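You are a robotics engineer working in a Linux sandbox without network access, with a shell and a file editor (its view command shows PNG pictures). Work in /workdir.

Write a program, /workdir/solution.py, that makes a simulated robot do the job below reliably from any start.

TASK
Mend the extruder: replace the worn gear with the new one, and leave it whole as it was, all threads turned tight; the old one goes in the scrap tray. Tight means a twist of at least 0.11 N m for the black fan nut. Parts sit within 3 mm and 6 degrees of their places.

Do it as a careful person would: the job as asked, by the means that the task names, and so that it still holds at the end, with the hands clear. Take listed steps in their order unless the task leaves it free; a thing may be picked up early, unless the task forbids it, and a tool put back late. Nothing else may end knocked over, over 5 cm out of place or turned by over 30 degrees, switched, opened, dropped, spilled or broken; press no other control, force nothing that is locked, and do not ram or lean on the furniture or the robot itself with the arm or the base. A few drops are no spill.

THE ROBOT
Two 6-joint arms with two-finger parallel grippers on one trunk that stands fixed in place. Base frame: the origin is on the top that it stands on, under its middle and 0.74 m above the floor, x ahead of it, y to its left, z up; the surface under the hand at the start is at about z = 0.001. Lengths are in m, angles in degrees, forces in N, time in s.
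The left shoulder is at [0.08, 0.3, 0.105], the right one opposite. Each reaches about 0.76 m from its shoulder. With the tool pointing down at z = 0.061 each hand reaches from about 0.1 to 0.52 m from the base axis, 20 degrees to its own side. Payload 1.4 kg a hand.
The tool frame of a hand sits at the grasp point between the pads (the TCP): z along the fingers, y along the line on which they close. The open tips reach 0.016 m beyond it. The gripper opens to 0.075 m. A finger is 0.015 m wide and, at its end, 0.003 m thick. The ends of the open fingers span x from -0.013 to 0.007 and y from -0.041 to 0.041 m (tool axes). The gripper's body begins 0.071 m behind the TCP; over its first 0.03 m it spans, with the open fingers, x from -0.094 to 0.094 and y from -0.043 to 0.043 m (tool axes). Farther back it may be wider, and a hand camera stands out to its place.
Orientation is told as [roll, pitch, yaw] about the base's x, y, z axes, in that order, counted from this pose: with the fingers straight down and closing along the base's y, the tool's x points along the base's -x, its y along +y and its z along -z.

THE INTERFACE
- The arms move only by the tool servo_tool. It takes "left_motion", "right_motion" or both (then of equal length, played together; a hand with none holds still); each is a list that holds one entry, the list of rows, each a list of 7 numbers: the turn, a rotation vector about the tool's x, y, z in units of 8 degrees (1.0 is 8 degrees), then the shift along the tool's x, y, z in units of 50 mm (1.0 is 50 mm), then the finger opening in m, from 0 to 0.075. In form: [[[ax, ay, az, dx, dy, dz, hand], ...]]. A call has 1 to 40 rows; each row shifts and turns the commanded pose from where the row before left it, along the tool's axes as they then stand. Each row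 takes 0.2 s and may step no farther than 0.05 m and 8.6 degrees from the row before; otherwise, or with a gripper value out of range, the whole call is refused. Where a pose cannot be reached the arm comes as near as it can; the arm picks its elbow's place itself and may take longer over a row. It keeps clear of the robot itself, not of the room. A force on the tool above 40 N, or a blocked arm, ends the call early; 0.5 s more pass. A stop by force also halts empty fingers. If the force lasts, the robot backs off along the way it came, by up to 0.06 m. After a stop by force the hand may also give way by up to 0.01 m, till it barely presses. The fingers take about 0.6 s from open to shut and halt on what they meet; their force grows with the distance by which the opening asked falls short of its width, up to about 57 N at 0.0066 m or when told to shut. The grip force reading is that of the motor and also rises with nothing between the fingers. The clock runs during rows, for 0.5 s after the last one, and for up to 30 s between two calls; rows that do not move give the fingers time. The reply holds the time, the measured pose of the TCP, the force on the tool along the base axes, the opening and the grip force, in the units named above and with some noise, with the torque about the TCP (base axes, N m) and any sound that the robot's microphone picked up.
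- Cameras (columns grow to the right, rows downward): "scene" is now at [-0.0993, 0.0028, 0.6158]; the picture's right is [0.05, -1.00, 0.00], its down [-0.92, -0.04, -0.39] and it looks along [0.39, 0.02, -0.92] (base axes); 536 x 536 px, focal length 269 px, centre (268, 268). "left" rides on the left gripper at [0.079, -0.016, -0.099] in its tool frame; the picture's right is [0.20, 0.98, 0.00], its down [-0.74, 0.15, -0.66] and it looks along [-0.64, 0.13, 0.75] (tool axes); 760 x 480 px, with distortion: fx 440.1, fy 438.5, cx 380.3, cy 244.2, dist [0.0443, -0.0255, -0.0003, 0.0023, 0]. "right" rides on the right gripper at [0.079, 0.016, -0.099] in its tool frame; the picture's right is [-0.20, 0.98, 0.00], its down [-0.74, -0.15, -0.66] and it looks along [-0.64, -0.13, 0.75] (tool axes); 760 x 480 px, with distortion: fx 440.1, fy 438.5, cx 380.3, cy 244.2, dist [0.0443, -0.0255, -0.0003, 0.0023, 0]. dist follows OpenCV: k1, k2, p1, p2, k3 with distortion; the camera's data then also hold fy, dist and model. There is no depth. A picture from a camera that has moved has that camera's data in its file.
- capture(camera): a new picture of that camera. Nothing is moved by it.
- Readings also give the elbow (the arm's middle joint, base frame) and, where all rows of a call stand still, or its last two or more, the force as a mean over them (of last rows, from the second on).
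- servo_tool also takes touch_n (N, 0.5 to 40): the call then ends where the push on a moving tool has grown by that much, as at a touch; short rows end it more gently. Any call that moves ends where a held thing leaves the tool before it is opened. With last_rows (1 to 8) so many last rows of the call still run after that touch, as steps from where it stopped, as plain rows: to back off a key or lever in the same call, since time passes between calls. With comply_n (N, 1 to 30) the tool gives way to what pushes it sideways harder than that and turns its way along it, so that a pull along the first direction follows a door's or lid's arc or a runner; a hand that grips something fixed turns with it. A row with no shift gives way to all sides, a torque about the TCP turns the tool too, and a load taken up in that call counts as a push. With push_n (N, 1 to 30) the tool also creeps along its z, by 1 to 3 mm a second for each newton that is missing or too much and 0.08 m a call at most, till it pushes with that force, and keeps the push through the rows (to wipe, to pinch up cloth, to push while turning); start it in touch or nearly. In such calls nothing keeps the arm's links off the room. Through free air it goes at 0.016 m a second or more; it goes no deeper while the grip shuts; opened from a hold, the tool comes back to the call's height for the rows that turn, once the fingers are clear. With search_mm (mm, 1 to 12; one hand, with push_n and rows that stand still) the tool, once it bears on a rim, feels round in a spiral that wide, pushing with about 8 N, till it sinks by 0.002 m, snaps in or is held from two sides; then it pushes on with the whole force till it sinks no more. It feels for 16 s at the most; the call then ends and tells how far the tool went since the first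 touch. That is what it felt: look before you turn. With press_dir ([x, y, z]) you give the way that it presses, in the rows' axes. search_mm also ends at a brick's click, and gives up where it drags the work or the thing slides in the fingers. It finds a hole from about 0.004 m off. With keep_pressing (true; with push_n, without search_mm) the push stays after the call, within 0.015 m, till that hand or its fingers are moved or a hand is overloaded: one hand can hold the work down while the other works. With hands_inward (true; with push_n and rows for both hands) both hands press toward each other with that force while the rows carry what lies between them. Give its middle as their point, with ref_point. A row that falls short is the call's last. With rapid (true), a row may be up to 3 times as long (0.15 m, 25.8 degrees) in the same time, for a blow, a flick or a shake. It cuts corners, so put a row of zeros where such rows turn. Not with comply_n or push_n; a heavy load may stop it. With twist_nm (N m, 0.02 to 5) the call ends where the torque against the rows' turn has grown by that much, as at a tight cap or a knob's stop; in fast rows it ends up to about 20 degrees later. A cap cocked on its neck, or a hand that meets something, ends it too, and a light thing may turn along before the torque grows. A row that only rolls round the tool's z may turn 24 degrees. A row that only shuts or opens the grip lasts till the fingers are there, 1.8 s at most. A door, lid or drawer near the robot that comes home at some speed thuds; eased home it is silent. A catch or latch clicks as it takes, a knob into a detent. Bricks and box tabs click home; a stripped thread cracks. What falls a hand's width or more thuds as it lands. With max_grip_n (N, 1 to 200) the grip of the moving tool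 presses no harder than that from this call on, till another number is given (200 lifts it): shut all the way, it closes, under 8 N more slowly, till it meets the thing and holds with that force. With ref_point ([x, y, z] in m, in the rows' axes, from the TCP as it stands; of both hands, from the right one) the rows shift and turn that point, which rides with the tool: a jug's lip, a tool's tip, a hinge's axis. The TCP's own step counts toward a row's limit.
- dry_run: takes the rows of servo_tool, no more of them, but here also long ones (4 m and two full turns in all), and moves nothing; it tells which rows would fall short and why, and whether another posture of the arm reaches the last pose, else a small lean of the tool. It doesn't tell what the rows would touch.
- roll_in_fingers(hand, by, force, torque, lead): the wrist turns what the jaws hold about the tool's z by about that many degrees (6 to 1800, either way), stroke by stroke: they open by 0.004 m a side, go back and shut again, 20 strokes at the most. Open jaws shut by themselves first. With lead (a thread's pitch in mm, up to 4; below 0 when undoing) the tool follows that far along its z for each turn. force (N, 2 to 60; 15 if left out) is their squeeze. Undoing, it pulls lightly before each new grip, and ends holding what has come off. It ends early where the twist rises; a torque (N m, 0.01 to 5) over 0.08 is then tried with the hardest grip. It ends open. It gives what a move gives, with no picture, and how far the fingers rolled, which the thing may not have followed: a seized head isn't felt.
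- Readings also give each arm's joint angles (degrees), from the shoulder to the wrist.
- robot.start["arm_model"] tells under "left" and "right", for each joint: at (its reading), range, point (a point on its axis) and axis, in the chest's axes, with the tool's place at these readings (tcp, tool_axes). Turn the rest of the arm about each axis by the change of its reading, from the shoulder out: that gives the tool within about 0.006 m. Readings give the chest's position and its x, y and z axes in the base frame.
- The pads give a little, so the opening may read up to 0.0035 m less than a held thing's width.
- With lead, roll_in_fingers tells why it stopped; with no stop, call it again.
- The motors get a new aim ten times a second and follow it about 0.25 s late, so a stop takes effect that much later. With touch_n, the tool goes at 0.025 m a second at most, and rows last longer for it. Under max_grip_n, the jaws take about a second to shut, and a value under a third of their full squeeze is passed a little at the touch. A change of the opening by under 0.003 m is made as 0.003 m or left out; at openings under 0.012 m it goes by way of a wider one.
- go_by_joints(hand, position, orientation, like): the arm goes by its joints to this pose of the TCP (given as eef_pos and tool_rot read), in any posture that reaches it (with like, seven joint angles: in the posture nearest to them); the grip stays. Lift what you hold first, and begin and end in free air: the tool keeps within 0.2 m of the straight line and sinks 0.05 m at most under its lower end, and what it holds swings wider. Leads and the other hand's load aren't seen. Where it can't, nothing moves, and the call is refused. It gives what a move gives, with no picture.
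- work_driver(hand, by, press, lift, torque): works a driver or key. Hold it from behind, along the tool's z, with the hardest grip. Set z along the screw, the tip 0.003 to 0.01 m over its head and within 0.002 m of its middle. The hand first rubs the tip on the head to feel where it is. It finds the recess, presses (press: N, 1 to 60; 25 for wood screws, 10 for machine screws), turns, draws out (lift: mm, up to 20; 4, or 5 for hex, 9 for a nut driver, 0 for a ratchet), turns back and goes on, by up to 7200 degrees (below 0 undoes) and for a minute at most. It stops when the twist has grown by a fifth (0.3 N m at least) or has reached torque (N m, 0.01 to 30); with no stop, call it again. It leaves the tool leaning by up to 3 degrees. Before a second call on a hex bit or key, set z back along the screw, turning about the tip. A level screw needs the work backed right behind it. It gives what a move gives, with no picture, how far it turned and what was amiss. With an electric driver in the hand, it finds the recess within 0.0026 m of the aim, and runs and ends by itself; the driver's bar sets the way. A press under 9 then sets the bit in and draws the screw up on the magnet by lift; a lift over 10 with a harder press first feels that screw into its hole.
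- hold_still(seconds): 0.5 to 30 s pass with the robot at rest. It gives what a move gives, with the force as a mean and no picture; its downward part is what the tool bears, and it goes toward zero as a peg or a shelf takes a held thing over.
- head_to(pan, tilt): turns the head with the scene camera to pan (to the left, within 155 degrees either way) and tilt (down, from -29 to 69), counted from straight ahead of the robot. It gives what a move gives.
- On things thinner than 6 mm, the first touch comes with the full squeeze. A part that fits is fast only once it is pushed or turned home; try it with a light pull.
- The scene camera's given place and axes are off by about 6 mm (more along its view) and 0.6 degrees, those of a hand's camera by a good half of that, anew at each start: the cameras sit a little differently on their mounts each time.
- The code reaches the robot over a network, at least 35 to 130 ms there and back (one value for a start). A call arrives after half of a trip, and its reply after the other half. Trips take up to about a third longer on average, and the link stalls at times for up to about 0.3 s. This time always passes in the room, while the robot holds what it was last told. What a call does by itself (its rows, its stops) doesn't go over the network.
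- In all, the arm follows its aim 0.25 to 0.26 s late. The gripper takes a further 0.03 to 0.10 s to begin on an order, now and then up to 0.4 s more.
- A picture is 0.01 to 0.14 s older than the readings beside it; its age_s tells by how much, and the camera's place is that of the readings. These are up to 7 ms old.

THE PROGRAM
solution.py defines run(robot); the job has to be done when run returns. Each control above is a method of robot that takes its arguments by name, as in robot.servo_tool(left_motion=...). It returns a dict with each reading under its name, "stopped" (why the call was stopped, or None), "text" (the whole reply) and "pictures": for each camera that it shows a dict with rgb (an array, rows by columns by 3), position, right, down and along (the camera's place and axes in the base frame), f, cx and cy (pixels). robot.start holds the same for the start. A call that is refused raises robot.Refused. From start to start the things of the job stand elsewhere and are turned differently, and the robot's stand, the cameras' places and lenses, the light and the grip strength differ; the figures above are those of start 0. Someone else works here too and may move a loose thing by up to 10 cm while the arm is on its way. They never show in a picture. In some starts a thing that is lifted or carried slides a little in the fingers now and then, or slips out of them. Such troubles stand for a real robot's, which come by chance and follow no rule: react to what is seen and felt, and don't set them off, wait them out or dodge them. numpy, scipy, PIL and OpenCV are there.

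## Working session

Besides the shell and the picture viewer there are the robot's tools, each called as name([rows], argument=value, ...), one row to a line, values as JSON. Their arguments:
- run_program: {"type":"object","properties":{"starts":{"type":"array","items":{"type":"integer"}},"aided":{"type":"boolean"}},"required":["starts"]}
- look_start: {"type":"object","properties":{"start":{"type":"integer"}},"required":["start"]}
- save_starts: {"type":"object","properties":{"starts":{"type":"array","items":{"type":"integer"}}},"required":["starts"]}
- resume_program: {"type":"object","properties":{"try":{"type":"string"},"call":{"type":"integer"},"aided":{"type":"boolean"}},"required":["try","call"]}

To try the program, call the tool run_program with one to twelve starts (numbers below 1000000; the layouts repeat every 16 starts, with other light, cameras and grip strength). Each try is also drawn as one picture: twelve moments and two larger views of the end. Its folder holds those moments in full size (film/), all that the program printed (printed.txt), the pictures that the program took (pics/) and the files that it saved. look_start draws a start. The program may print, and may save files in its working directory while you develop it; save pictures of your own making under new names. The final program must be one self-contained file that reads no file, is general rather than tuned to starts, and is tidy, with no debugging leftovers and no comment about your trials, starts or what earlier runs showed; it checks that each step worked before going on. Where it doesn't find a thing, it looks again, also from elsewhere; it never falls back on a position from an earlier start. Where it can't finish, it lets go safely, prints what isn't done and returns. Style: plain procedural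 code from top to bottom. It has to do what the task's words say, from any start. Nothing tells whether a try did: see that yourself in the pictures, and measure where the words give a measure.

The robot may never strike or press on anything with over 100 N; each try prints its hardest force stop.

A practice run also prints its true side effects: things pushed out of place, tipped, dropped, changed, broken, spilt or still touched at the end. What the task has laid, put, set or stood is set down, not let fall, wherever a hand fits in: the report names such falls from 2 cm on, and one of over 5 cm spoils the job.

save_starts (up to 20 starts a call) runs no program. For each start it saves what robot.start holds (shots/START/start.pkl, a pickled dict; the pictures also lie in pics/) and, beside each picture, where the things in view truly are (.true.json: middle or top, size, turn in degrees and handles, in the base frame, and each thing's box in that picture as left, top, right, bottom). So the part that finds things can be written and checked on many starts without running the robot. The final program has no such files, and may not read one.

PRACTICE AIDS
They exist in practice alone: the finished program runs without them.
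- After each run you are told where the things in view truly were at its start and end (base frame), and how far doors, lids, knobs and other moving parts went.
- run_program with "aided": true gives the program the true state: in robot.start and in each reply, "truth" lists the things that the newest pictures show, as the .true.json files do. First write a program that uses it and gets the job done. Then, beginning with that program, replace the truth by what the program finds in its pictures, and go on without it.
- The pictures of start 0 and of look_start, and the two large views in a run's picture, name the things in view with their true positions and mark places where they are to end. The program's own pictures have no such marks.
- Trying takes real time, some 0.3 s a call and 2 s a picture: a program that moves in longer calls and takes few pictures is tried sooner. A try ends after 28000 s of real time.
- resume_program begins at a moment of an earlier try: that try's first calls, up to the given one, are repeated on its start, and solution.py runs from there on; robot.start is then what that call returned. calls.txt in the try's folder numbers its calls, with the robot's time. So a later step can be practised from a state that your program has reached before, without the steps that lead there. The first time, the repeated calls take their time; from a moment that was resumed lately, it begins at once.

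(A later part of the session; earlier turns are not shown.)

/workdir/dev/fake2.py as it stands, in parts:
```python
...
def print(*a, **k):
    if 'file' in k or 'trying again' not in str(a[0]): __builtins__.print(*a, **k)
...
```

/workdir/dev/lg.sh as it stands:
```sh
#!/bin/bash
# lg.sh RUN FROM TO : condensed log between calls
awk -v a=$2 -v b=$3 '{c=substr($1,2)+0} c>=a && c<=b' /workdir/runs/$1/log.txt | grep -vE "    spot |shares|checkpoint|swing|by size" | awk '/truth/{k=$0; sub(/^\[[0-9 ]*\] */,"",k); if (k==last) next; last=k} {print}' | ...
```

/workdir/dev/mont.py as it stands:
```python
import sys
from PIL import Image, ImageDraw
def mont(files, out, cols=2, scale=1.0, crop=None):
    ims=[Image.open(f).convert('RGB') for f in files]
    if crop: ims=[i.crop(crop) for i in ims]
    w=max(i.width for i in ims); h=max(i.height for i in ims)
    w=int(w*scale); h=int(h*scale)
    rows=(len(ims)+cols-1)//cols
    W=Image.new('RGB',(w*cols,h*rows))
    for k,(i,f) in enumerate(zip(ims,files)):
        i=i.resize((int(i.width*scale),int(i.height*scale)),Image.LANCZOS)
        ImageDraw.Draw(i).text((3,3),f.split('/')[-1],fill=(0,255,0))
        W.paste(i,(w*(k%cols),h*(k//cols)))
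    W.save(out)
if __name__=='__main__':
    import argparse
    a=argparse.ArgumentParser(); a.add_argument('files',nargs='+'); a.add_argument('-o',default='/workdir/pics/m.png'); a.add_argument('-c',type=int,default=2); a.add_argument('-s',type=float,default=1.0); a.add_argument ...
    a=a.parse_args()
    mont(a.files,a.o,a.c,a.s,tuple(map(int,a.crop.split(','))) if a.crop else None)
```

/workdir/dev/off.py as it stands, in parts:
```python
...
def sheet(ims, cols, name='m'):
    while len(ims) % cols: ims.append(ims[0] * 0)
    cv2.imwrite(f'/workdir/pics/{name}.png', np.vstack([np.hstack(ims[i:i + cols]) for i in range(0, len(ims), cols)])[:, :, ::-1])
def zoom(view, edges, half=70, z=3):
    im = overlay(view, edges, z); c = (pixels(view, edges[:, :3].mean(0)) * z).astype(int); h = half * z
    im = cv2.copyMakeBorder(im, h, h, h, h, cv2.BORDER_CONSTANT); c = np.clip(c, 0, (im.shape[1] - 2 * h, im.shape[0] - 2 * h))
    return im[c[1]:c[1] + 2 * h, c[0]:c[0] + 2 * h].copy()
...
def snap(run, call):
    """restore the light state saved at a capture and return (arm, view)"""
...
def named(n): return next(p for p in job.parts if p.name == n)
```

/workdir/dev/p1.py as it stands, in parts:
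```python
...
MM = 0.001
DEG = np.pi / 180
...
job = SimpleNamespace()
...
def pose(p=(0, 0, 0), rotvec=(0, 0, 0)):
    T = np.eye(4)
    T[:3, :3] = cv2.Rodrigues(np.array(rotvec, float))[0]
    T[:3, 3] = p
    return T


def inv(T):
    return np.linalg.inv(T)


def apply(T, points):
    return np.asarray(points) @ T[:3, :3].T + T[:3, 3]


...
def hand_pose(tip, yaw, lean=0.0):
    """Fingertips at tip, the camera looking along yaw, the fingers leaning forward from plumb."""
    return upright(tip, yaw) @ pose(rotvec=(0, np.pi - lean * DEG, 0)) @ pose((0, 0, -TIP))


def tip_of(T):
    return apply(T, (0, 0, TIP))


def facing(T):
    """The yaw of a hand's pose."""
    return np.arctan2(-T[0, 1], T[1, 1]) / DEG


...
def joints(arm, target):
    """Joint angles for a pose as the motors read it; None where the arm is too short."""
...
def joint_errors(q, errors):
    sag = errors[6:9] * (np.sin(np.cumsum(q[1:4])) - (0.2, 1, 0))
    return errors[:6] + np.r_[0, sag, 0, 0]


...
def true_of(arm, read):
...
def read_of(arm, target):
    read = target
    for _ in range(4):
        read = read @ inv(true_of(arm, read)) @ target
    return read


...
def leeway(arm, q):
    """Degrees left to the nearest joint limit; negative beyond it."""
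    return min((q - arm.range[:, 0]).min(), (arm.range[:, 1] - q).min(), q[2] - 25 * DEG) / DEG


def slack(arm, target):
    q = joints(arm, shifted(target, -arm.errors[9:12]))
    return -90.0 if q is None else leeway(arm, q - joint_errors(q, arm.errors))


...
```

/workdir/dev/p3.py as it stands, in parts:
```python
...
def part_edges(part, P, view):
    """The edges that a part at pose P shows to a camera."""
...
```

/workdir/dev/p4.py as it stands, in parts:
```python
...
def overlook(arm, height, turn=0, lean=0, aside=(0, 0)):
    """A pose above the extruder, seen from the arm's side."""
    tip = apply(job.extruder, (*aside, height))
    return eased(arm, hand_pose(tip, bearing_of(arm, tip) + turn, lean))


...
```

```bash
cd /workdir && bash dev/lg.sh 018_start114 941 1010 230 | grep -v "hardest press of base, trunk or arm so far: 36 N | stops so far: 0$" | head -70; bash dev/lg.sh 018_start115 478 500 200
```

```text
[941 1788] SLIP near nut [-29.09 8.54 146.3 ]
[942 1788] >> heard: thud
[945 1792] MISHAP the near nut slipped out of the fingers
[949 1795] sight 0.772 [-0.23 -0.01 0.28] [-0. -0.06 -0.06]
[949 1795] truth black fan nut [ 16. -16.5 113. ] -90.0 0
[949 1795] truth black fan nut [-194. 24.5 0. ] 143.0 180
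[951 1799] sight 0.714 [ 0.3 -0.28 0.13] [0.2 0.07 0.09]
[951 1799] truth black fan nut [ 16. -16.5 113. ] -90.0 0
[951 1799] truth black fan nut [-194. 24.5 0. ] 143.0 180
[953 1802] sight 0.789 [-0.05 0.11 -0.5 ] [-0.17 0.22 -0.28]
[953 1802] truth black fan nut [ 16. -16.5 113. ] -90.0 0
[953 1802] truth black fan nut [-194. 24.5 0. ] 143.0 180
[955 1808] sight 0.835 [ 0.25 -0.14 0.04] [ 0.36 -0.29 0.27]
[955 1808] truth black fan nut [ 16. -16.5 113. ] -90.0 0
[955 1808] truth black fan nut [-194. 24.5 0. ] 143.0 180
[957 1815] HINTS [ 82. -30.] [-196. 22.] [ -40. -212.] [-194. 328.] [-29. 8.] [63. 12.] 4
[960 1823] truth black fan nut [ 16. -16.5 113. ] -90.0 0
[960 1823] truth black fan nut [-194. 24.5 0. ] 143.0 180
[962 1827] truth black fan nut [ 16. -16.5 113. ] -90.0 0
[962 1827] truth black fan nut [-194. 24.5 0. ] 143.0 180
[964 1834] truth black fan nut [ 16. -16.5 113. ] -90.0 0
[964 1834] truth black fan nut [-194. 24.5 0. ] 143.0 180
[964 1834] SPOT near nut [-192.16 22.72 1.24] tilt 180.0 0.878
[965 1835] PICK left near nut table tilt 180.0 hand 98.072 40.0
[967 1845] >> the left forearm leant on something, up to 14 N
[968 1847] SPOT near nut [-197.44 24.73 0.84] tilt 180.0 0.973
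[968 1847] truth black fan nut [ 16. -16.5 113. ] -90.0 0
[968 1847] truth black fan nut [-194. 24.5 0. ] 143.0 180
[969 1847] >> the left forearm leant on something, up to 19 N
[970 1849] >> the left forearm leant on something, up to 6 N
[971 1850] >> the left forearm leant on something, up to 8 N
[972 1851] >> the left forearm leant on something, up to 12 N
[972 1853] lower 14.0 tip [-191.65 27.3 9.66] yaw 25.5 F [0.1 1.8 0.7] Mz -0.02 g 0.029 0.1 touch
[973 1853] >> the left forearm leant on something, up to 5 N
[973 1854] lower 14.2 tip [-192.08 27.61 9.88] yaw 25.5 F [ 1.8 1.2 -0.9] Mz 0.03 g 0.029 0.2 touch
[973 1854] level 6.043 believed 0.842
[974 1854] SPOT near nut [-196.72 23.68 6.03] tilt 180.0 1.107
[974 1854] truth black fan nut [ 16. -16.5 113. ] -90.0 0
[974 1854] truth black fan nut [-194. 24.5 0. ] 143.0 180
[975 1854] >> the left forearm leant on something, up to 21 N
[976 1856] >> the left forearm leant on something, up to 29 N
[977 1857] >> the left forearm leant on something, up to 40 N | hardest press of base, trunk or arm so far: 36 N | stops so far: 1 | the arm was blocked (forearm on something outside); the commanded pose is now the measured one
[977 1858] round near nut tip [-202.64 27.24 15.23] yaw 26.2 F [ 2.6 2.9 -0.2] Mz 0.01 g 0.029 0.0 the arm was blocked (forearm on something outside)
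[978 1858] >> the left forearm leant on something, up to 11 N | hardest press of base, trunk or arm so far: 36 N | stops so far: 1
[979 1860] >> the left forearm leant on something, up to 11 N | hardest press of base, trunk or arm so far: 36 N | stops so far: 1
[979 1861] MISHAP the fingers missed the near nut
[980 1861] >> the left forearm leant on something, up to 11 N | hardest press of base, trunk or arm so far: 36 N | stops so far: 1
[981 1862] >> the left forearm leant on something, up to 7 N | hardest press of base, trunk or arm so far: 36 N | stops so far: 1
[982 1864] >> hardest press of base, trunk or arm so far: 36 N | stops so far: 1
[983 1865] >> hardest press of base, trunk or arm so far: 36 N | stops so far: 1
[984 1874] >> hardest press of base, trunk or arm so far: 36 N | stops so far: 1
[985 1875] HINTS [-236. 14.] [ -42. -174.] [ -44. -210.] [ 82. -30.] [-212. 324.] [-196. 330.] [-197. 24.] [63. 12.] 6
[986 1875] >> hardest press of base, trunk or arm so far: 36 N | stops so far: 1
[987 1876] >> hardest press of base, trunk or arm so far: 36 N | stops so far: 1
[988 1885] >> hardest press of base, trunk or arm so far: 36 N | stops so far: 1
[989 1886] truth black fan nut [ 16. -16.5 113. ] -87.0 0
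[989 1886] truth black fan nut [-231. 16.5 0. ] 176.0 180
[989 1886] SPOT near nut [-229.84 14.85 1.46] tilt 180.0 0.822
[990 1886] >> hardest press of base, trunk or arm so far: 36 N | stops so far: 1
[990 1888] PICK left near nut table tilt 180.0 hand 48.55 40.0
[991 1888] >> hardest press of base, trunk or arm so far: 36 N | stops so far: 1
[992 1895] SPOT near nut [-231.81 17.73 1.56] tilt 180.0 0.973
[992 1895] truth black fan nut [ 16. -16.5 113. ] -87.0 0
[992 1895] truth black fan nut [-231. 16.5 0. ] 176.0 180
[993 1895] >> hardest press of base, trunk or arm so far: 36 N | stops so far: 1
[994 1897] >> hardest press of base, trunk or arm so far: 36 N | stops so far: 1
[995 1898] >> hardest press of base, trunk or arm so far: 36 N | stops so far: 1
[995 1900] lower 15.6 tip [-227.34 14.07 12.07] yaw -35.3 F [ 0.4 0. -0.9] Mz 0.01 g 0.03 0.1 touch
[996 1900] >> hardest press of base, trunk or arm so far: 36 N | stops so far: 1
[996 1901] lower 15.7 tip [-227.32 14.28 12.17] yaw -35.3 F [ 1.4 -0.5 0.2] Mz 0.06 g 0.03 0.0 touch
[478 922] PICK left new gear table tilt 79.655 hand 12.864 -34.0
[480 924] SPOT new gear [182.32 29.63 -2.79] tilt 79.497 1.014
[480 924] truth new gear [185. 33.5 2. ] 68.0 101
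[483 928] lower 5.7 tip [185.04 27.83 7.97] yaw -17.9 F [-1.1 -0.5 0.8] Mz 0.01 g 0.028 0.1 touch
[484 929] lower 4.8 tip [184.75 28.09 6.99] yaw -17.6 F [-0.2 -0.1 1. ] Mz -0.01 g 0.028 0.1 touch
[485 930] lower 4.5 tip [184.66 28.1 6.69] yaw -17.5 F [-0.3 0.1 0.3] Mz 0.0 g 0.028 0.3 touch
[485 930] round new gear tip [184.66 28.1 6.69] yaw -17.5 F [-0.3 0.1 0.3] Mz 0.0 g 0.028 0.3 touch
[487 933] park at [ 60.39 120.49 1.77] 102.173 tilt 5.153 hand 74.898 40.0
[489 948] >> the left forearm leant on something, up to 10 N
[489 950] lower 14.2 tip [ 58.82 120.04 8.16] yaw 47.1 F [ 1.5 -0.2 2.1] Mz -0.11 g 0.015 26.0 touch
[490 950] >> the left forearm leant on something, up to 4 N
[490 951] lower 14.5 tip [ 58.69 120.6 8.5 ] yaw 47.3 F [-0.1 0.1 0.7] Mz -0.01 g 0.015 26.8 touch
[495 962] HINTS [ 62. 120.] [186. 130.] [198. 158.] [ 0. -32.] [202. 44.] [222. 130.] [ 58. 120.] [62. 3.] 32
[498 969] SPOT new gear [ 59.3 121.9 0.58] tilt 0.0 0.816
[499 970] PICK left new gear table tilt 0.0 hand 0.0 -0.0
```

```bash
cd /workdir && grep -B6 -A2 leant runs/016_start87/log.txt | grep -v "  spot" | cut -c1-200; cd dev && cat > t24.py <<'EOF'
from off import *
def chain(arm, q):
    T = np.eye(4); pts=[]; axs=[]
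    for axis, point, angle in zip(arm.axes, arm.points, q - arm.zero):
        pts.append(apply(T, point)); axs.append(T[:3,:3]@axis)
        step = pose(rotvec=axis * angle); step[:3, 3] = point - step[:3, :3] @ point; T = T @ step
    return np.array(pts), np.array(axs), T @ arm.home
for run, call, T in (('018_start114', 968, None), ('018_start114', 974, None), ('018_start114', 992, None), ('018_start115', 480, ((58.8,120,8.2),47.1,40)), ('018_start115', 480, ((58.8,120,30),47.1,40))):
    arm, view = snap(run, call)
    H = view.tool if T is None else hand_pose(job.extruder[:3,3]+np.array(T[0])*MM, T[1], T[2])
    q = joints(arm, read_of(arm, H)); q = q + joint_errors(q, arm.errors)
    pts, axs, F = chain(arm, q); pts += arm.errors[9:12]
    print(run, call, q/DEG, 'E', job.extruder[:3,3]); print(np.c_[pts*1000, (pts-job.extruder[:3,3])*1000, apply(inv(H), pts)*1000, axs])
EOF
python3 t24.py; ls ../runs/018_start114/film
```

```text
[585 990]   SPOT far nut [  91.44 -102.36    1.75] tilt 180.0 1.056
[585 990]      truth black fan nut [  91.  -103.5    2. ] 142.0 180
[585 990]      truth black fan nut [ -70.  -107.5    2. ] -65.0 0
[588 993]    >> the left forearm leant on something, up to 16 N
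[588 994] lower 14.4 tip [  92.02 -104.67   10.97] yaw 63.6 F [-2.5  0.1 -0.4] Mz -0.01 g 0.03 0.0 stopped in row 6 (left hand): touch
[589 995] lower 14.6 tip [  91.41 -104.99   11.2 ] yaw 63.5 F [ 2.7 -1.1  1.9] Mz -0.11 g 0.03 0.0 stopped in row 2 (left hand): touch
018_start114 968 [ 38.31   5.53 132.43  61.88  54.72  57.31] E [0.31 0.08 0.  ]
[[  64.23  305.84   62.95 -242.45  229.29   62.95  -24.48  206.95  -28.64    0.      0.     -1.  ]
 [  79.91  293.44  103.85 -226.77  216.89  103.85   -5.18  188.7   -65.61    0.62    0.78    0.  ]
 [  99.83  277.68  366.64 -206.85  201.13  366.64  154.41  163.9  -274.47    0.62    0.78    0.  ]
 [ 263.56  148.31  224.77  -43.11   71.76  224.77   -8.46  -22.03 -223.71    0.62    0.78    0.  ]
 [ 272.99  140.95  141.79  -33.68   64.39  141.79  -65.79  -32.08 -163.36    0.74   -0.58   -0.34]
 [ 223.53  154.03  128.08  -83.14   77.48  128.08  -44.39    1.04 -127.99    0.58    0.28    0.77]]
018_start114 974 [ 36.63  11.79 135.3   54.55  55.51  55.42] E [0.31 0.08 0.  ]
[[  64.23  305.84   62.95 -242.45  229.29   62.95    0.97  203.84  -48.95    0.      0.     -1.  ]
 [  80.27  293.9   103.85 -226.41  217.35  103.85   20.11  186.39  -86.39    0.6     0.8     0.  ]
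 [ 123.5   261.73  362.31 -183.18  185.18  362.31  166.95  140.13 -300.87    0.6     0.8     0.  ]
 [ 270.79  152.22  189.15  -35.89   75.67  189.15   -9.94  -22.72 -224.3     0.6     0.8     0.  ]
 [ 278.33  146.69  105.83  -28.34   70.14  105.83  -66.88  -31.35 -163.36    0.75   -0.55   -0.37]
 [ 228.34  158.95   93.34  -78.34   82.4    93.34  -44.4     1.04 -127.99    0.58    0.27    0.77]]
018_start114 992 [ 65.89  28.39 103.85  83.01  70.79  24.32] E [0.31 0.08 0.  ]
[[  64.23  305.84   62.95 -242.45  229.29   62.95  113.24  166.17   85.19    0.      0.     -1.  ]
 [  72.38  287.58  103.85 -234.29  211.03  103.85  125.95  155.74   42.74    0.91    0.41    0.  ]
 [ 123.62  173.03  336.13 -183.05   96.48  336.13  190.12   90.48 -204.91    0.91    0.41    0.  ]
 [ 214.2   -29.4   215.77  -92.48 -105.95  215.77  -34.45  -21.06 -233.2     0.91    0.41    0.  ]
 [ 209.97  -19.77  132.59  -96.71  -96.32  132.59  -80.41  -15.07 -163.33    0.33   -0.75   -0.58]
 [ 178.34   22.48  128.16 -128.34  -54.07  128.16  -44.39    1.04 -127.99    0.52   -0.36    0.77]]
018_start115 480 [ 42.85  16.87 111.16  52.19 130.    90.34] E [0.31 0.02 0.  ]
[[  68.64  299.93   61.38 -236.69  281.36   61.38   29.35  326.3   -77.05    0.      0.     -1.  ]
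 [  83.29  286.31  102.28 -222.04  267.74  102.28    3.07  306.3  -108.38    0.68    0.73    0.  ]
 [ 139.38  234.2   354.93 -165.95  215.64  354.93 -159.34  229.74 -301.92    0.68    0.73    0.  ]
 [ 308.     77.78  251.23    2.67   59.22  251.23  -92.84   -0.26 -222.35    0.68    0.73    0.  ]
 [ 336.82   51.13  177.04   31.49   32.57  177.04  -45.22  -39.51 -165.46    0.73   -0.68   -0.  ]
 [ 323.16   94.68  150.16   17.83   76.12  150.16  -45.26    0.14 -130.34   -0.44   -0.47    0.77]]
018_start115 480 [ 42.85  15.09 108.15  56.97 130.    90.34] E [0.31 0.02 0.  ]
[[  68.64  299.93   61.38 -236.69  281.36   61.38   43.37  326.3   -60.35    0.      0.     -1.  ]
 [  83.29  286.31  102.28 -222.04  267.74  102.28   17.08  306.3   -91.68    0.68    0.73    0.  ]
 [ 133.62  239.54  357.18 -171.71  220.98  357.18 -146.77  237.59 -286.95    0.68    0.73   -0.  ]
 [ 308.     77.79  273.04    2.67   59.22  273.04  -92.85   -0.26 -222.35    0.68    0.73    0.  ]
 [ 336.82   51.14  198.84   31.49   32.57  198.84  -45.23  -39.51 -165.46    0.73   -0.68   -0.  ]
 [ 323.16   94.68  171.96   17.83   76.12  171.96  -45.26    0.14 -130.34   -0.44   -0.47    0.77]]
00_0s.png
01_82s.png
02_144s.png
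03_297s.png
04_573s.png
05_790s.png
06_1021s.png
07_1212s.png
08_1559s.png
09_1875s.png
10_2003s.png
11_2307s.png
```

```bash
cd /workdir && grep PICK runs/016_start87/log.txt | awk '{c=substr($1,2)+0} c>575 && c<590'; cd dev && sed -i "s/^for run, call, T in .*/for run, call, T in (('018_start115', 480, ((58.8,120,8.2),47.1,-40)), ('016_start87', 585, None)):/" t24.py && python3 t24.py; cd ..; python3 dev/mont.py runs/018_start114/film/09_1875s.png runs/018_start115/film/0[56]*.png -c 3
```

```text
[583 984] PICK left far nut table tilt 180.0 hand 98.788 40.0
018_start115 480 [ 7.04 44.34 84.16 77.5  58.47 46.99] E [0.31 0.02 0.  ]
[[  68.64  299.93   61.38 -236.69  281.36   61.38   97.72  326.3    29.58    0.      0.     -1.  ]
 [  88.49  297.45  102.28 -216.84  278.89  102.28  115.04  310.08   -9.28    0.12    0.99    0.  ]
 [ 271.59  274.78  291.11  -33.74  256.21  291.11  153.67  160.52 -223.37    0.12    0.99    0.  ]
 [ 498.99  246.7   185.51  193.66  228.14  185.51  -17.04  -25.18 -228.76    0.12    0.99    0.  ]
 [ 502.04  246.39  101.63  196.71  227.83  101.63  -72.37  -27.62 -165.69    0.89   -0.11   -0.44]
 [ 451.45  234.03   91.97  146.12  215.47   91.97  -45.26    1.03 -130.33    0.44    0.47    0.77]]
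016_start87 585 [14.21 38.05 85.38 67.03 50.97 73.62] E [0.3  0.16 0.  ]
[[  57.27  289.86   61.8  -238.58  127.24   61.8   -36.61  397.74  -37.72    0.      0.     -1.  ]
 [  76.65  284.94  102.7  -219.19  122.32  102.7   -13.48  378.18  -71.7     0.25    0.97    0.  ]
 [ 234.39  245.01  310.59  -61.46   82.39  310.59   94.12  219.14 -252.87    0.25    0.97   -0.  ]
 [ 464.65  186.65  225.77  168.8    24.03  225.77    0.66  -12.92 -220.66    0.25    0.97    0.  ]
 [ 489.31  180.49  145.77  193.46   17.87  145.77  -55.17  -37.7  -163.09    0.95   -0.24   -0.18]
 [ 441.36  169.74  126.01  145.51    7.12  126.01  -44.2     0.41 -127.98    0.29    0.58    0.76]]
```

View /workdir/pics/m.png

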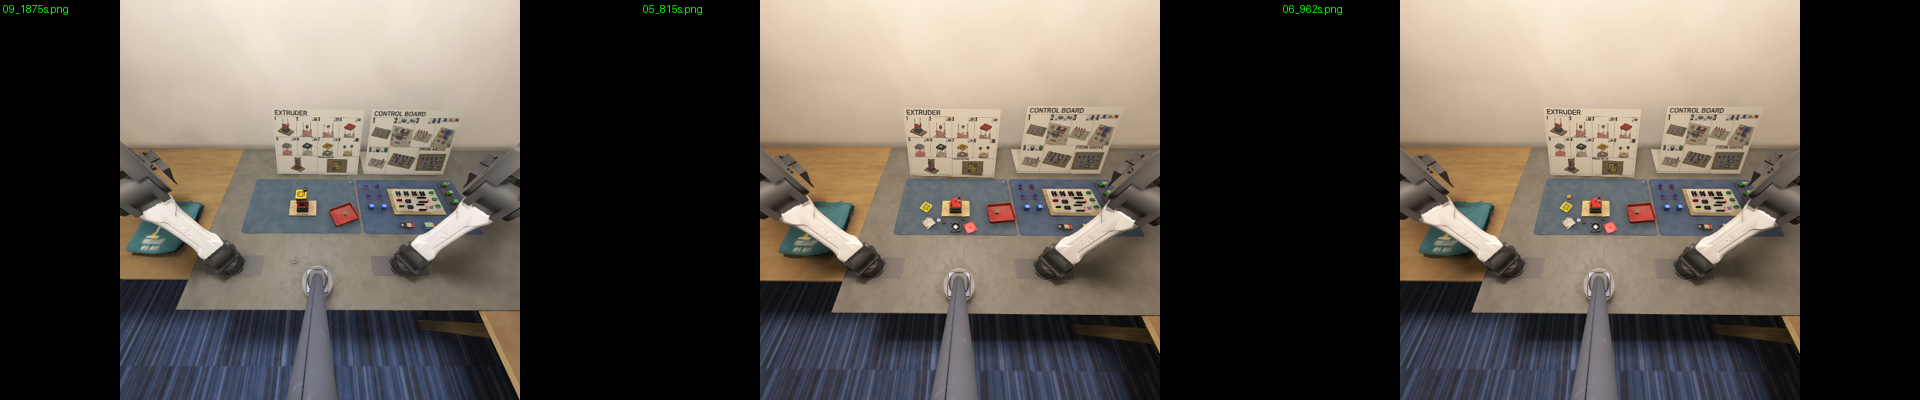

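```bash
cd /workdir/dev && cat > t25.py <<'EOF'
from off import *
arm, view = snap('018_start127', 550)
print(arm.side, arm.errors[:9]/DEG, arm.errors[9:12]/MM, len(arm.sightings))
here = view.tool
print('here', tip_of(here), facing(here), slack(arm, here), joints(arm, view.read)/DEG, arm.range.T/DEG)
for st in [(0.15, 0, 15, (-0.01, 0)), (0.145, 60, 10, (0, 0)), (0.145, -60, 10, (0, 0)), (0.142, 0, 0, (-0.03, 0)), (0.142, 0, 20, (0.01, 0)), (0.15, 30, 15, (0, 0)), (0.15, -30, 15, (0, 0))]:
    T = overlook(arm, *st); q = joints(arm, read_of(arm, T))
    print(st, round(np.arcsin(T[2,0])/DEG), slack(arm, T), None if q is None else (q/DEG, leeway(arm, q)), (true_of(arm, read_of(arm,T))-T)[:3,3]/MM)
EOF
python3 t25.py; sed -n '535,551p' ../runs/018_start127/calls.txt
```

```text
right [ 0.88  0.62  0.82  3.72  2.88 -3.81 -0.03 -0.04  0.36] [14.02  5.79  2.77] 3
here [0.31 0.12 0.14] 58.97687058054125 12.523956649507703 [59.58 42.59 36.57 75.76 87.73  5.85] [[-148.  -88.    2.  -88.    2. -118.]
 [ 173.  118.  175.   88.  178.  118.]]
(0.15, 0, 15, (-0.01, 0)) -19 10.761530781655484 (array([61.82, 41.31, 36.84, 77.4 , 87.81,  5.67]), np.float64(10.59513069422516)) [-0.  0. -0.]
(0.145, 60, 10, (0, 0)) -16 14.026539346650864 (array([ 62.28,  36.14,  47.4 ,  73.5 ,  79.61, -52.46]), np.float64(14.495069870397458)) [-0.  0. -0.]
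(0.145, -60, 10, (0, 0)) -16 13.631342467023355 (array([59.24, 36.61, 46.49, 74.47, 95.87, 63.87]), np.float64(13.525867348924333)) [-0.  0. -0.]
(0.142, 0, 0, (-0.03, 0)) -16 8.57611009141334 (array([63.99, 42.16, 36.87, 79.52, 87.72,  5.73]), np.float64(8.475508827399246)) [-0.  0. -0.]
(0.142, 0, 20, (0.01, 0)) -20 13.426607140376882 (array([59.69, 42.05, 37.67, 74.84, 87.81,  5.62]), np.float64(12.671386632187875)) [-0.  0. -0.]
(0.15, 30, 15, (0, 0)) -18 4.573664923529351 None [ 0. -0.  0.]
(0.15, -30, 15, (0, 0)) -22 16.463738818677996 (array([60.97, 36.81, 45.14, 71.8 , 95.34, 35.01]), np.float64(16.197706128436113)) [-0.  0. -0.]
535 1043.4 s servo_tool
536 1050.8 s servo_tool
537 1059.6 s servo_tool
538 1062.0 s servo_tool
539 1063.1 s hold_still
540 1063.2 s capture
541 1065.3 s servo_tool
542 1065.4 s capture
543 1068.9 s servo_tool
544 1069.0 s capture
545 1075.8 s servo_tool
546 1075.9 s capture
547 1080.9 s servo_tool
548 1081.0 s capture
549 1082.5 s servo_tool
550 1082.6 s capture
551 1090.6 s servo_tool
```

```bash
cd /workdir && bash dev/lg.sh 018_start118 412 446 170 | grep -v "stops so far: 1, the hardest at 43 N$"; echo; bash dev/lg.sh 018_start113 770 860 150 | grep -vE "truth black fan nut \[ 16\.|sight|mount"
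```

```text
[413 750] SPOT worn gear [ -83.38 -191.27 11.38] tilt 0.0 1.173
[413 750] truth worn gear [ -80. -189.5 6. ] -91.0 0
[413 750] DONE worn gear tray
[414 752] PICK left new gear table tilt 0.0 hand -0.0 -40.0
[416 755] SPOT new gear [-73.6 -9.57 1.6 ] tilt 0.0 0.958
[416 755] truth new gear [-74. -8.5 2. ] 110.0 0
[419 760] lower 10.1 tip [-76.69 -4.05 6.85] yaw -49.3 F [-1.1 0.4 1.4] Mz -0.03 g 0.027 0.1 touch
[420 761] lower 10.0 tip [-76.62 -3.93 6.74] yaw -49.3 F [0.1 1. 0.6] Mz 0.0 g 0.027 0.0 touch
[420 761] level 2.616 believed 1.603
[421 761] SPOT new gear [-75.41 -8.91 2.62] tilt 0.0 0.998
[424 766] round new gear tip [-77.7 -5.04 4.3 ] yaw -49.5 F [-12. 20.4 31.1] Mz -0.36 g 0.027 0.1 
[425 766] >> stops so far: 1, the hardest at 43 N | the force on the tool passed its limit at 43 N (the readings are from after the stop); the commanded pose is now the m
[426 767] MISHAP the fingers missed the new gear
[432 798] HINTS [-64. -98.] [-32. 94.] [ -82. -172.] [ -74. -216.] [-75. -9.] [61. 18.] 4
[443 824] SPOT new gear [-74.12 -10.23 0.76] tilt 0.0 0.962
[444 828] PICK left new gear table tilt 0.0 hand 25.594 -34.0
[446 837] SPOT new gear [-73.46 -9.26 1.64] tilt 0.0 1.068

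[770 1374] HINTS [-52. 28.] [-128. 24.] [-188. 250.] [-156. 290.] [-140. 332.] [-198. 330.] [-70. 120.] [64. 12.] 9
[773 1383] truth black fan nut [-50. 29.5 2. ] -33.0 0
[773 1383] SPOT near nut [-36.08 11.07 7.85] tilt 118.458 0.803
[774 1385] PICK left near nut table tilt 118.458 hand -136.235 40.0
[777 1403] MISHAP the near nut is not where it was
[781 1410] truth black fan nut [-50. 29.5 2. ] -33.0 0
[789 1433] HINTS [-52. 28.] [-128. 24.] [-114. -180.] [-156. 292.] [-140. 332.] [-202. 326.] [-31. 11.] [64. 12.] 7
[792 1441] truth black fan nut [-50. 29.5 2. ] -33.0 0
[792 1441] SPOT near nut [-51.17 29.7 1.66] tilt 0.0 0.833
[793 1443] PICK left near nut table tilt 0.0 hand 51.118 -40.0
[795 1447] SPOT near nut [-53.86 30.16 1.32] tilt 0.0 0.78
[799 1454] lower 8.2 tip [-59.76 31.46 4.72] yaw 5.8 F [-0.3 -0.5 -0.7] Mz 0.04 g 0.03 0.0 touch
[800 1455] lower 8.3 tip [-60.51 31.19 4.8 ] yaw 5.4 F [ 0.8 1.2 -0.5] Mz -0.05 g 0.03 0.0 touch
[800 1455] level 0.672 believed 1.321
[801 1455] SPOT near nut [-51.97 32.13 0.69] tilt 0.0 0.855
[804 1459] round near nut tip [-48.01 34.71 5.07] yaw 5.1 F [-16.1 1.6 15.6] Mz -0.19 g 0.03 0.0 
[806 1462] MISHAP the fingers missed the near nut
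[813 1486] HINTS [-50. 18.] [-128. 24.] [-112. -160.] [-114. -192.] [-156. 290.] [-140. 332.] [-52. 32.] [64. 12.] 8
[816 1495] truth black fan nut [-48. 21.5 4. ] 3.0 90
[818 1499] truth black fan nut [-48. 21.5 4. ] 3.0 90
[830 1529] truth black fan nut [-48. 21.5 4. ] 3.0 90
[830 1529] SPOT near nut [-48.24 21.12 1.17] tilt 90.0 0.778
[832 1532] SWITCH right
[848 1569] errors [ 0.36 -0.27 0.68 -0.67 0.95 4.49 -0.62 0.02 0.11] [ 4.3 5.5 -3.2 1.27 -0.45 0.1 ] -0.059
[849 1570] PICK right near nut table tilt 90.0 hand -62.332 -40.0
[851 1576] SPOT near nut [-45.92 22.72 2.18] tilt 90.0 0.847
[855 1582] lower 10.4 tip [-50.6 21.82 7.75] yaw 3.2 F [-0.5 -0.8 0.4] Mz 0.03 g 0.029 0.0 touch
[856 1583] lower 10.5 tip [-51.65 22.03 7.81] yaw 3.3 F [-0.4 -1.5 -0.3] Mz 0.01 g 0.029 0.1 touch
[856 1583] level 3.691 believed 2.181
[857 1583] SPOT near nut [-47.11 23.18 3.68] tilt 90.0 0.803
[860 1587] round near nut tip [-44.22 21.39 8.87] yaw 3.1 F [-5.4 -4. 1.4] Mz -0.25 g 0.03 0.8 
```

```bash
cd /workdir && bash dev/lg.sh 018_start114 585 625 150 | grep -vE "sight|mount|>>"; echo;  bash dev/lg.sh 018_start114 770 925 150 | grep -vE "truth black fan nut \[ 16\.|sight|mount|>>"
```

```text
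[587 1038] HINTS [-60. -62.] [ -38. -172.] [ -32. -214.] [ 82. -30.] [-194. 326.] [-216. 328.] [-65. -69.] [63. 12.] 6
[590 1046] truth black fan nut [-61. -66.5 2. ] -50.0 0
[590 1046] truth black fan nut [-52. -40.5 4. ] -51.0 45
[590 1046] SPOT far nut [-59.13 -68.4 1.48] tilt 0.0 0.794
[592 1048] truth black fan nut [-61. -66.5 2. ] -50.0 0
[592 1048] truth black fan nut [-52. -40.5 4. ] -51.0 45
[600 1062] truth black fan nut [-61. -66.5 2. ] -50.0 0
[600 1062] truth black fan nut [-52. -40.5 4. ] -51.0 45
[600 1062] SPOT far nut [-59.65 -68.75 1.75] tilt 0.0 0.838
[601 1064] PICK left far nut table tilt 0.0 hand -74.024 34.0
[603 1068] SPOT far nut [-62.78 -70.89 3.16] tilt 0.0 0.838
[603 1068] truth black fan nut [-61. -66.5 2. ] -50.0 0
[603 1068] truth black fan nut [-52. -40.5 4. ] -51.0 45
[606 1073] lower 19.4 tip [-65.73 -74.72 16.95] yaw -132.3 F [-0.4 0. -0.2] Mz 0.04 g 0.03 0.0 touch
[607 1074] lower 19.8 tip [-65.83 -74.63 17.41] yaw -132.4 F [0. 1. 0.7] Mz 0.0 g 0.03 0.1 touch
[607 1074] level 14.042 believed 3.159
[607 1074] MISHAP the fingers did not get round the far nut
[613 1089] HINTS [-60. -62.] [ -40. -212.] [ 82. -30.] [-198. 326.] [-190. 340.] [-278. 338.] [-63. -71.] [63. 12.] 6
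[616 1098] truth black fan nut [-61. -66.5 2. ] -50.0 0
[616 1098] truth black fan nut [-52. -40.5 4. ] -51.0 45
[616 1098] SPOT far nut [-60.38 -69.29 1.16] tilt 0.0 0.838
[617 1099] PICK left far nut table tilt 0.0 hand 25.283 -18.0
[619 1101] SPOT far nut [-61.49 -69.94 1.94] tilt 0.0 0.859
[619 1101] truth black fan nut [-61. -66.5 2. ] -50.0 0
[619 1101] truth black fan nut [-52. -40.5 4. ] -51.0 45
[623 1108] lower 11.0 tip [-64.47 -68.87 5.83] yaw -32.5 F [-1.3 0.2 0.5] Mz -0.03 g 0.03 0.1 touch
[624 1108] lower 11.4 tip [-64.58 -68.35 6.23] yaw -32.6 F [-0.7 1.5 0.4] Mz -0.01 g 0.03 0.1 touch
[624 1108] level 4.325 believed 1.942
[625 1108] SPOT far nut [-63.42 -69.21 4.33] tilt 0.0 0.957
[625 1108] truth black fan nut [-61. -66.5 2. ] -50.0 0
[625 1108] truth black fan nut [-51. -37.5 4. ] -56.0 44

[774 1407] truth black fan nut [-51. -37.5 4. ] -56.0 45
[778 1413] truth black fan nut [-51. -37.5 4. ] -56.0 45
[781 1419] truth black fan nut [-51. -37.5 4. ] -56.0 45
[781 1419] SPOT near nut [-36.81 -21.16 7.78] tilt 124.374 0.788
[785 1428] truth black fan nut [-51. -37.5 4. ] -56.0 45
[787 1433] truth black fan nut [-51. -37.5 4. ] -56.0 45
[791 1442] truth black fan nut [-51. -37.5 4. ] -56.0 45
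[792 1444] PICK left near nut table tilt 124.374 hand -109.961 40.0
[795 1455] SPOT near nut [-51.61 -39.48 7.37] tilt 46.174 0.779
[795 1455] truth black fan nut [-51. -37.5 4. ] -56.0 45
[796 1456] PICK left near nut table tilt 46.174 hand -123.116 34.0
[798 1457] SPOT near nut [-52.11 -40.32 6.74] tilt 44.594 0.926
[798 1457] truth black fan nut [-51. -37.5 4. ] -56.0 45
[800 1461] lower 0.3 tip [-48.82 -40.05 11.98] yaw -177.1 F [-0.7 0.2 0.1] Mz 0.04 g 0.03 0.1 
[800 1461] round near nut tip [-48.82 -40.05 11.98] yaw -177.1 F [-0.7 0.2 0.1] Mz 0.04 g 0.03 0.1 
[802 1463] MISHAP the fingers missed the near nut
[808 1480] HINTS [-50. -42.] [ 82. -30.] [ -36. -212.] [-196. 328.] [-52. -36.] [63. 12.] 4
[811 1488] truth black fan nut [-51. -38.5 4. ] -56.0 45
[817 1500] truth black fan nut [-51. -38.5 4. ] -56.0 45
[821 1506] truth black fan nut [-51. -38.5 4. ] -56.0 45
[824 1512] truth black fan nut [-51. -38.5 4. ] -56.0 45
[824 1512] SPOT near nut [-51.62 -39.35 1.45] tilt 42.315 0.631
[826 1517] truth black fan nut [-51. -38.5 4. ] -56.0 45
[830 1526] truth black fan nut [-51. -38.5 4. ] -56.0 45
[830 1526] SPOT near nut [-35.19 -18.21 7.96] tilt 121.324 0.714
[834 1534] truth black fan nut [-51. -38.5 4. ] -56.0 45
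[835 1536] PICK left near nut table tilt 121.324 hand -109.671 40.0
[837 1545] SPOT near nut [-51.73 -39.34 7.58] tilt 46.375 0.674
[837 1545] truth black fan nut [-51. -38.5 4. ] -56.0 45
[838 1546] PICK left near nut table tilt 46.375 hand 56.856 -34.0
[841 1559] truth black fan nut [-51. -38.5 4. ] -56.0 45
[841 1559] MISHAP the near nut is not where it was
[846 1572] HINTS [-50. -40.] [ 82. -30.] [ -40. -212.] [-196. 330.] [-216. 326.] [-52. -35.] [63. 12.] 5
[849 1580] truth black fan nut [-51. -38.5 4. ] -56.0 45
[849 1580] SPOT near nut [-51.16 -39.01 1.38] tilt 44.524 0.614
[857 1596] truth black fan nut [-51. -38.5 4. ] -56.0 45
[859 1599] truth black fan nut [-51. -38.5 4. ] -56.0 45
[859 1599] SWITCH right
[875 1636] errors [ 0.06 -0.13 -0.79 -3.37 -1.2 0.58 0.85 -0.03 -0.32] [-13.82 8.65 -0.13 1.14 -0.1 0.28] -1.096
[876 1638] PICK right near nut table tilt 44.524 hand 122.186 34.0
[878 1646] SPOT near nut [-49.24 -36.28 1.69] tilt 44.234 0.966
[878 1646] truth black fan nut [-51. -38.5 4. ] -56.0 45
[882 1652] lower 1.9 tip [-44.87 -36.47 8.5 ] yaw -176.7 F [0. 0. 0.6] Mz 0.0 g 0.03 0.0 
[882 1652] round near nut tip [-44.87 -36.47 8.5 ] yaw -176.7 F [0. 0. 0.6] Mz 0.0 g 0.03 0.0 
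[884 1654] MISHAP the fingers missed the near nut
[890 1672] HINTS [-50. -40.] [ 82. -30.] [ -36. -212.] [-196. 328.] [-50. -32.] [63. 12.] 4
[893 1680] truth black fan nut [-51. -38.5 4. ] -56.0 45
[893 1680] SPOT near nut [-50.4 -38.47 1.99] tilt 43.456 0.738
[895 1683] truth black fan nut [-51. -38.5 4. ] -56.0 45
[897 1687] truth black fan nut [-51. -38.5 4. ] -56.0 45
[899 1690] truth black fan nut [-51. -38.5 4. ] -56.0 45
[899 1690] SPOT near nut [-49.21 -37.58 1.05] tilt 49.883 0.626
[901 1694] truth black fan nut [-51. -38.5 4. ] -56.0 45
[903 1697] truth black fan nut [-51. -38.5 4. ] -56.0 45
[904 1700] PICK right near nut table tilt 43.456 hand -57.561 -40.0
[906 1706] SPOT near nut [-49.76 -36.75 2.25] tilt 45.231 0.846
[906 1706] truth black fan nut [-51. -38.5 4. ] -56.0 45
[910 1712] lower 2.1 tip [-44.66 -35.39 10.05] yaw 3.2 F [-0.7 -0.1 0. ] Mz 0.02 g 0.03 0.0 
[910 1712] round near nut tip [-44.66 -35.39 10.05] yaw 3.2 F [-0.7 -0.1 0. ] Mz 0.02 g 0.03 0.0 
[912 1715] park at [-90.42 -39.81 1.64] 21.941 tilt 4.398 hand -25.071 -38.0
[914 1725] lower 16.1 tip [-85.52 -37.87 8.33] yaw 40.3 F [-0.1 0.6 1.2] Mz -0.03 g 0.016 26.6 touch
[915 1726] lower 16.1 tip [-85.3 -37.78 8.35] yaw 40.2 F [-0.6 -0.9 1.2] Mz -0.01 g 0.016 27.0 touch
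[921 1741] HINTS [-98. -40.] [ 82. -30.] [ -34. -214.] [-194. 328.] [-89. -41.] [63. 12.] 4
[924 1750] truth black fan nut [-97. -38.5 2. ] -27.0 0
[924 1750] SPOT near nut [-94.02 -37. 2.47] tilt 0.0 0.912
[924 1750] SWITCH left
```

```bash
cd /workdir && bash dev/lg.sh 018_start120 407 860 130 | grep -vE "sight|mount|>>|lower|HINTS|errors" | awk '/truth/{k=$0; sub(/^\[[0-9 ]*\] */,"",k); if (k==last) next; last=k} {print}' | head -70; echo; bash dev/lg.sh 018_start124 383 720 130 | grep -vE "sight|mount|>>|lower|HINTS|errors"| awk '/truth/{k=$0; sub(/^\[[0-9 ]*\] */,"",k); if (k==last) next; last=k} {print}' | head -70
```

```text
[407 712] MISHAP the worn gear slipped out of the fingers
[417 736] truth worn gear [ -35. -123.5 3. ] 172.0 90
[417 736] SPOT worn gear [ -32.2 -128.22 0.03] tilt 90.0 0.737
[427 761] SPOT worn gear [ -31.91 -127.73 0.53] tilt 90.0 0.662
[429 765] SWITCH right
[446 804] PICK right worn gear table tilt 90.0 hand 28.452 -0.0
[448 808] MISHAP the worn gear is not where it was
[472 875] SPOT worn gear [30.46 26.83 7.77] tilt 90.0 0.624
[472 875] SWITCH left
[475 888] PICK left worn gear table tilt 90.0 hand 63.921 34.0
[477 896] SPOT worn gear [29.83 33.7 8.65] tilt 90.0 0.705
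[483 904] level 11.42 believed 8.654
[484 904] SPOT worn gear [29.65 33.38 11.42] tilt 90.0 0.711
[487 908] round worn gear tip [26.47 32.48 16.23] yaw 19.4 F [ 3.1 0. -0.1] Mz 0.03 g 0.028 0.0 
[489 910] MISHAP the fingers missed the worn gear
[499 937] SPOT worn gear [-22.19 -24.97 54.12] tilt 63.937 0.78
[503 946] SPOT worn gear [ -32.27 -128.65 0.31] tilt 90.0 0.736
[510 956] PICK left worn gear astray tilt 63.937 hand -52.301 12.0
[512 960] SPOT worn gear [-28.05 0.6 53.92] tilt 90.0 0.8
[513 961] PICK left worn gear astray tilt 90.0 hand -102.644 48.0
[515 966] MISHAP the worn gear is not where it was
[533 1010] SPOT worn gear [-12.84 -24.04 54.89] tilt 65.282 0.74
[544 1033] PICK left worn gear astray tilt 65.282 hand -53.641 12.0
[546 1037] SPOT worn gear [-26.09 -2.97 53.98] tilt 90.0 0.791
[547 1038] PICK left worn gear astray tilt 90.0 hand -35.698 -12.0
[549 1042] SPOT worn gear [-33.03 0.86 55.38] tilt 90.0 0.72
[550 1044] PICK left worn gear astray tilt 90.0 hand -105.96 -0.0
[552 1048] SPOT worn gear [ -6.97 -23.74 54.81] tilt 65.455 0.619
[552 1048] MISHAP the worn gear looks different each time
[568 1086] SPOT worn gear [ -33.1 -122.72 0.06] tilt 90.0 0.71
[580 1113] SWITCH right
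[583 1124] PICK right worn gear table tilt 90.0 hand 5.422 -0.0
[585 1132] MISHAP the worn gear is not where it was
[608 1196] SPOT worn gear [30.77 26.4 7.44] tilt 90.0 0.728
[608 1196] MISHAP the fingers cannot get at the worn gear
[635 1279] SPOT worn gear [12.91 11.38 55.78] tilt 90.0 0.795
[646 1302] SPOT worn gear [30.75 2.04 7.94] tilt 74.287 0.662
[648 1303] SPOT worn gear [32.6 -6.31 6.79] tilt 72.663 0.611
[648 1303] SWITCH left
[651 1317] PICK left worn gear astray tilt 90.0 hand 46.232 -34.0
[653 1325] MISHAP the worn gear is not where it was
[670 1363] SPOT worn gear [-22.51 -24.59 54.09] tilt 64.438 0.72
[674 1372] SPOT worn gear [ -32.48 -126.89 0.68] tilt 90.0 0.702
[682 1384] PICK left worn gear astray tilt 64.438 hand -52.472 12.0
[684 1387] SPOT worn gear [-27.95 0.39 54.4 ] tilt 90.0 0.8
[685 1389] PICK left worn gear astray tilt 90.0 hand -104.379 -0.0
[687 1395] MISHAP the worn gear is not where it was
[706 1439] SPOT worn gear [ -33.11 -127.92 0.62] tilt 90.0 0.651
[712 1454] SWITCH right
[715 1465] PICK right worn gear table tilt 90.0 hand 27.495 -0.0
[717 1473] MISHAP the worn gear is not where it was
[790 1678] NOWAY [0.19 0.18 0.09] 38 -24 [-0.05 0.19 0.07] 30 -34
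[793 1696] SWITCH left
[800 1722] SPOT worn gear [ -34.27 -126.83 1.55] tilt 90.0 0.624
[810 1747] SPOT worn gear [ -31.65 -128.04 0.5 ] tilt 90.0 0.618
[813 1752] DRAG left worn gear [ 6.47 24.15 0. ]
[818 1768] MISHAP the fingers cannot get at the worn gear
[828 1794] truth worn gear [ -34. -113.5 2. ] 101.0 180
[828 1794] SPOT worn gear [ -30.6 -117.91 1.26] tilt 0.0 0.774
[839 1820] SPOT worn gear [ -32.25 -117.84 1.62] tilt 0.0 0.774
[842 1825] PICK left worn gear table tilt 0.0 hand -100.663 -18.0
[844 1831] SPOT worn gear [ -39.6 -115.47 1.54] tilt 0.0 0.923
[845 1833] PICK left worn gear table tilt 0.0 hand -100.673 -18.0
[847 1833] SPOT worn gear [ -40.16 -115.75 1.86] tilt 0.0 1.029
[853 1842] level 3.978 believed 1.857
[854 1842] SPOT worn gear [ -37.69 -114.49 3.97] tilt 0.0 1.144
[856 1844] round worn gear tip [ -38.24 -114.81 16.06] yaw -166.9 F [-0.7 1.3 -0.3] Mz -0.03 g 0.028 0.1 
[859 1847] hold worn gear 0.94 [-0.96 0.18 2.06] [-0.01 -0. 0. ] at [ -38.74 -114.3 16.22] tilt 0.059
[859 1847] truth worn gear [ -38. -115.5 12. ] 79.0 178

[383 692] MISHAP the bearing slipped out of the fingers
[387 695] truth shaft bearing [28. 31.5 14. ] 120.0 90
[400 726] SPOT bearing [28.86 31.86 7.5 ] tilt 90.0 0.727
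[410 751] SPOT bearing [25.8 30.39 7.08] tilt 90.0 0.795
[410 751] DONE bearing table
[413 755] threaded worn gear [ 0. -0.13 55.18] 0.354 0.807
[413 755] truth worn gear [-0. 0.5 55. ] -90.0 0
[422 766] round worn gear tip [-0.06 0.03 67.52] yaw -54.8 F [ 1.1 0.2 -0.5] Mz 0.03 g 0.024 0.0 
[427 772] hold worn gear 0.843 [ 0.86 -0.74 0.36] [ 0. -0.01 0. ] at [ -0.34 -0.54 130.43] tilt 4.167
[427 772] truth worn gear [ -0. 0.5 130. ] -90.0 4
[429 776] tray [ 138.23 -104.66 0. ] 60.0 0.839
[429 776] scrap at [-159.99 -124.02 6.03] 0.191
[431 778] hold worn gear 0.941 [ 0.02 -0.06 0.02] [ 0. -0.02 0. ] at [-159.63 -121.89 28.35] tilt 0.429
[431 778] truth worn gear [-161. -117.5 23. ] -113.0 1
[437 785] SPOT worn gear [-158.44 -123.39 10.58] tilt 0.0 1.134
[437 785] truth worn gear [-161. -119.5 5. ] -113.0 1
[437 785] DONE worn gear tray
[438 786] PICK left new gear table tilt 0.0 hand 50.145 -6.0
[440 790] SPOT new gear [ -9.86 -98.59 1.62] tilt 0.0 1.041
[440 790] truth new gear [-13. -96.5 2. ] 85.0 0
[445 797] level 5.593 believed 1.615
[446 797] SPOT new gear [-13.2 -99.41 5.59] tilt 0.0 1.162
[449 801] round new gear tip [-12.99 -99.41 13.17] yaw -9.0 F [-0.1 -0.7 0.9] Mz 0.0 g 0.028 0.1 
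[452 804] hold new gear 0.902 [-0.21 0. -0.1 ] [-0.01 0. 0. ] at [-11.83 -99.71 17.27] tilt 0.195
[452 804] truth new gear [-13. -97.5 14. ] 85.0 0
[454 808] hold new gear 0.922 [ 0. 0.01 -0.06] [-0.01 0.01 -0. ] at [ 0.36 -0.22 131.03] tilt 4.062
[454 808] truth new gear [ 1. -0.5 129. ] 39.0 4
[457 811] hold new gear 0.647 [ 0.05 -0.05 -0.02] [-0. 0.01 0. ] at [-0. -0.21 84.36] tilt 0.366
[457 811] truth new gear [-0. -0.5 83. ] 39.0 0
[460 815] at mouth tip [ 0.61 -0.45 92.91] yaw -54.7 F [ 1.5 -0.5 0.1] Mz 0.01 g 0.016 30.5 
[463 819] let go at 55.574
[467 825] threaded new gear [ 0.13 0.24 54.77] 0.397 0.889
[467 825] truth new gear [-0. 0.5 55. ] 39.0 0
[467 825] DONE new gear seat
[468 828] PICK left bearing table tilt 90.0 hand 89.954 40.0
[470 836] truth shaft bearing [28. 31.5 14. ] 120.0 90
[470 836] MISHAP the bearing is not where it was
[488 877] SPOT bearing [25.49 31.58 7.85] tilt 90.0 0.61
[488 877] DRAG left bearing [ 6.47 24.15 0. ]
[494 892] MISHAP the fingers cannot get at the bearing
[502 911] truth shaft bearing [33. 26.5 14. ] 120.0 90
[514 934] SPOT bearing [31.72 25.77 6.86] tilt 90.0 0.806
[515 936] PICK left bearing table tilt 90.0 hand 89.304 34.0
[518 951] SPOT bearing [28.12 24.35 6.18] tilt 90.0 0.934
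[523 958] level 12.195 believed 6.183
[524 958] MISHAP the bearing is not where it was
[532 981] SPOT bearing [32.84 25.09 7.63] tilt 90.0 0.721
[542 997] SPOT bearing [ -7.77 -74.94 0.32] tilt 32.41 0.619
[544 1001] SPOT bearing [30.22 24.86 6.85] tilt 90.0 0.669
[544 1001] DRAG left bearing [ 17.68 -17.68 0. ]
[549 1015] MISHAP the fingers cannot get at the bearing
[558 1035] truth shaft bearing [33. 26.5 14. ] 121.0 90
[570 1054] SPOT bearing [33.27 23.65 7.33] tilt 90.0 0.647
[572 1057] SPOT bearing [31.4 8.45 8.03] tilt 105.691 0.738
[572 1057] MISHAP the fingers cannot get at the bearing
[587 1089] SPOT bearing [36.16 24.49 7.63] tilt 90.0 0.715
[600 1112] PICK left bearing table tilt 90.0 hand 83.779 34.0
[603 1127] SPOT bearing [28.77 24.08 7.9 ] tilt 90.0 0.98
[603 1127] MISHAP the fingers cannot get at the bearing
[612 1155] SPOT bearing [35.86 24.84 7.61] tilt 90.0 0.607
[624 1177] SPOT bearing [33.16 24.86 7.53] tilt 90.0 0.635
[624 1177] DRAG left bearing [ 17.68 -17.68 0. ]
[629 1191] MISHAP the fingers cannot get at the bearing
[638 1212] truth shaft bearing [34. 24.5 14. ] 122.0 90
[668 1272] SPOT bearing [33.59 7.98 8.35] tilt 90.0 0.665
[668 1272] DRAG left bearing [24.15 6.47 0. ]
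[672 1286] MISHAP the fingers cannot get at the bearing
[676 1289] truth shaft bearing [33. 27.5 14. ] 124.0 90
[687 1321] SPOT bearing [35.1 25.31 7.63] tilt 90.0 0.635
[702 1348] PICK left bearing table tilt 90.0 hand 79.331 34.0
```

```bash
cd /workdir/dev && cat > t26.py <<'EOF'
from off import *
import off
ims=[]
for run, call, name in (('018_start120',417,'worn gear'),('018_start120',448,'worn gear'),('018_start120',585,'worn gear'),('018_start120',499,'worn gear'),('018_start124',470,'bearing'),('018_start124',524,'bearing')):
    arm, view = snap(run, call); part = named(name)
    P = part.pose if call not in (417, 499) else pose(job.extruder[:3,3]+((-.033,-.126,0) if call==417 else (-.022,-.025,.054)))
    ims.append(zoom(view, part_edges(part, P, view), 100, 3))
sheet(ims,3)
EOF
python3 t26.py; grep -E "^\[(448|585|717) " ../runs/018_start120/log.txt | cut -c1-150 | head -20
```

```text
[448 808]    spot worn gear [ -11.53 -120.5    -0.31] -17.668 tilt 61.184 0.56 False True False
[448 808]      truth worn gear [ -35.  -123.5    3. ] 172.0 90
[448 808] MISHAP the worn gear is not where it was
[585 1132]      truth worn gear [ -35.  -123.5    3. ] 172.0 90
[585 1132] MISHAP the worn gear is not where it was
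[717 1473]      truth worn gear [ -35.  -123.5    3. ] 172.0 90
[717 1473] MISHAP the worn gear is not where it was
```

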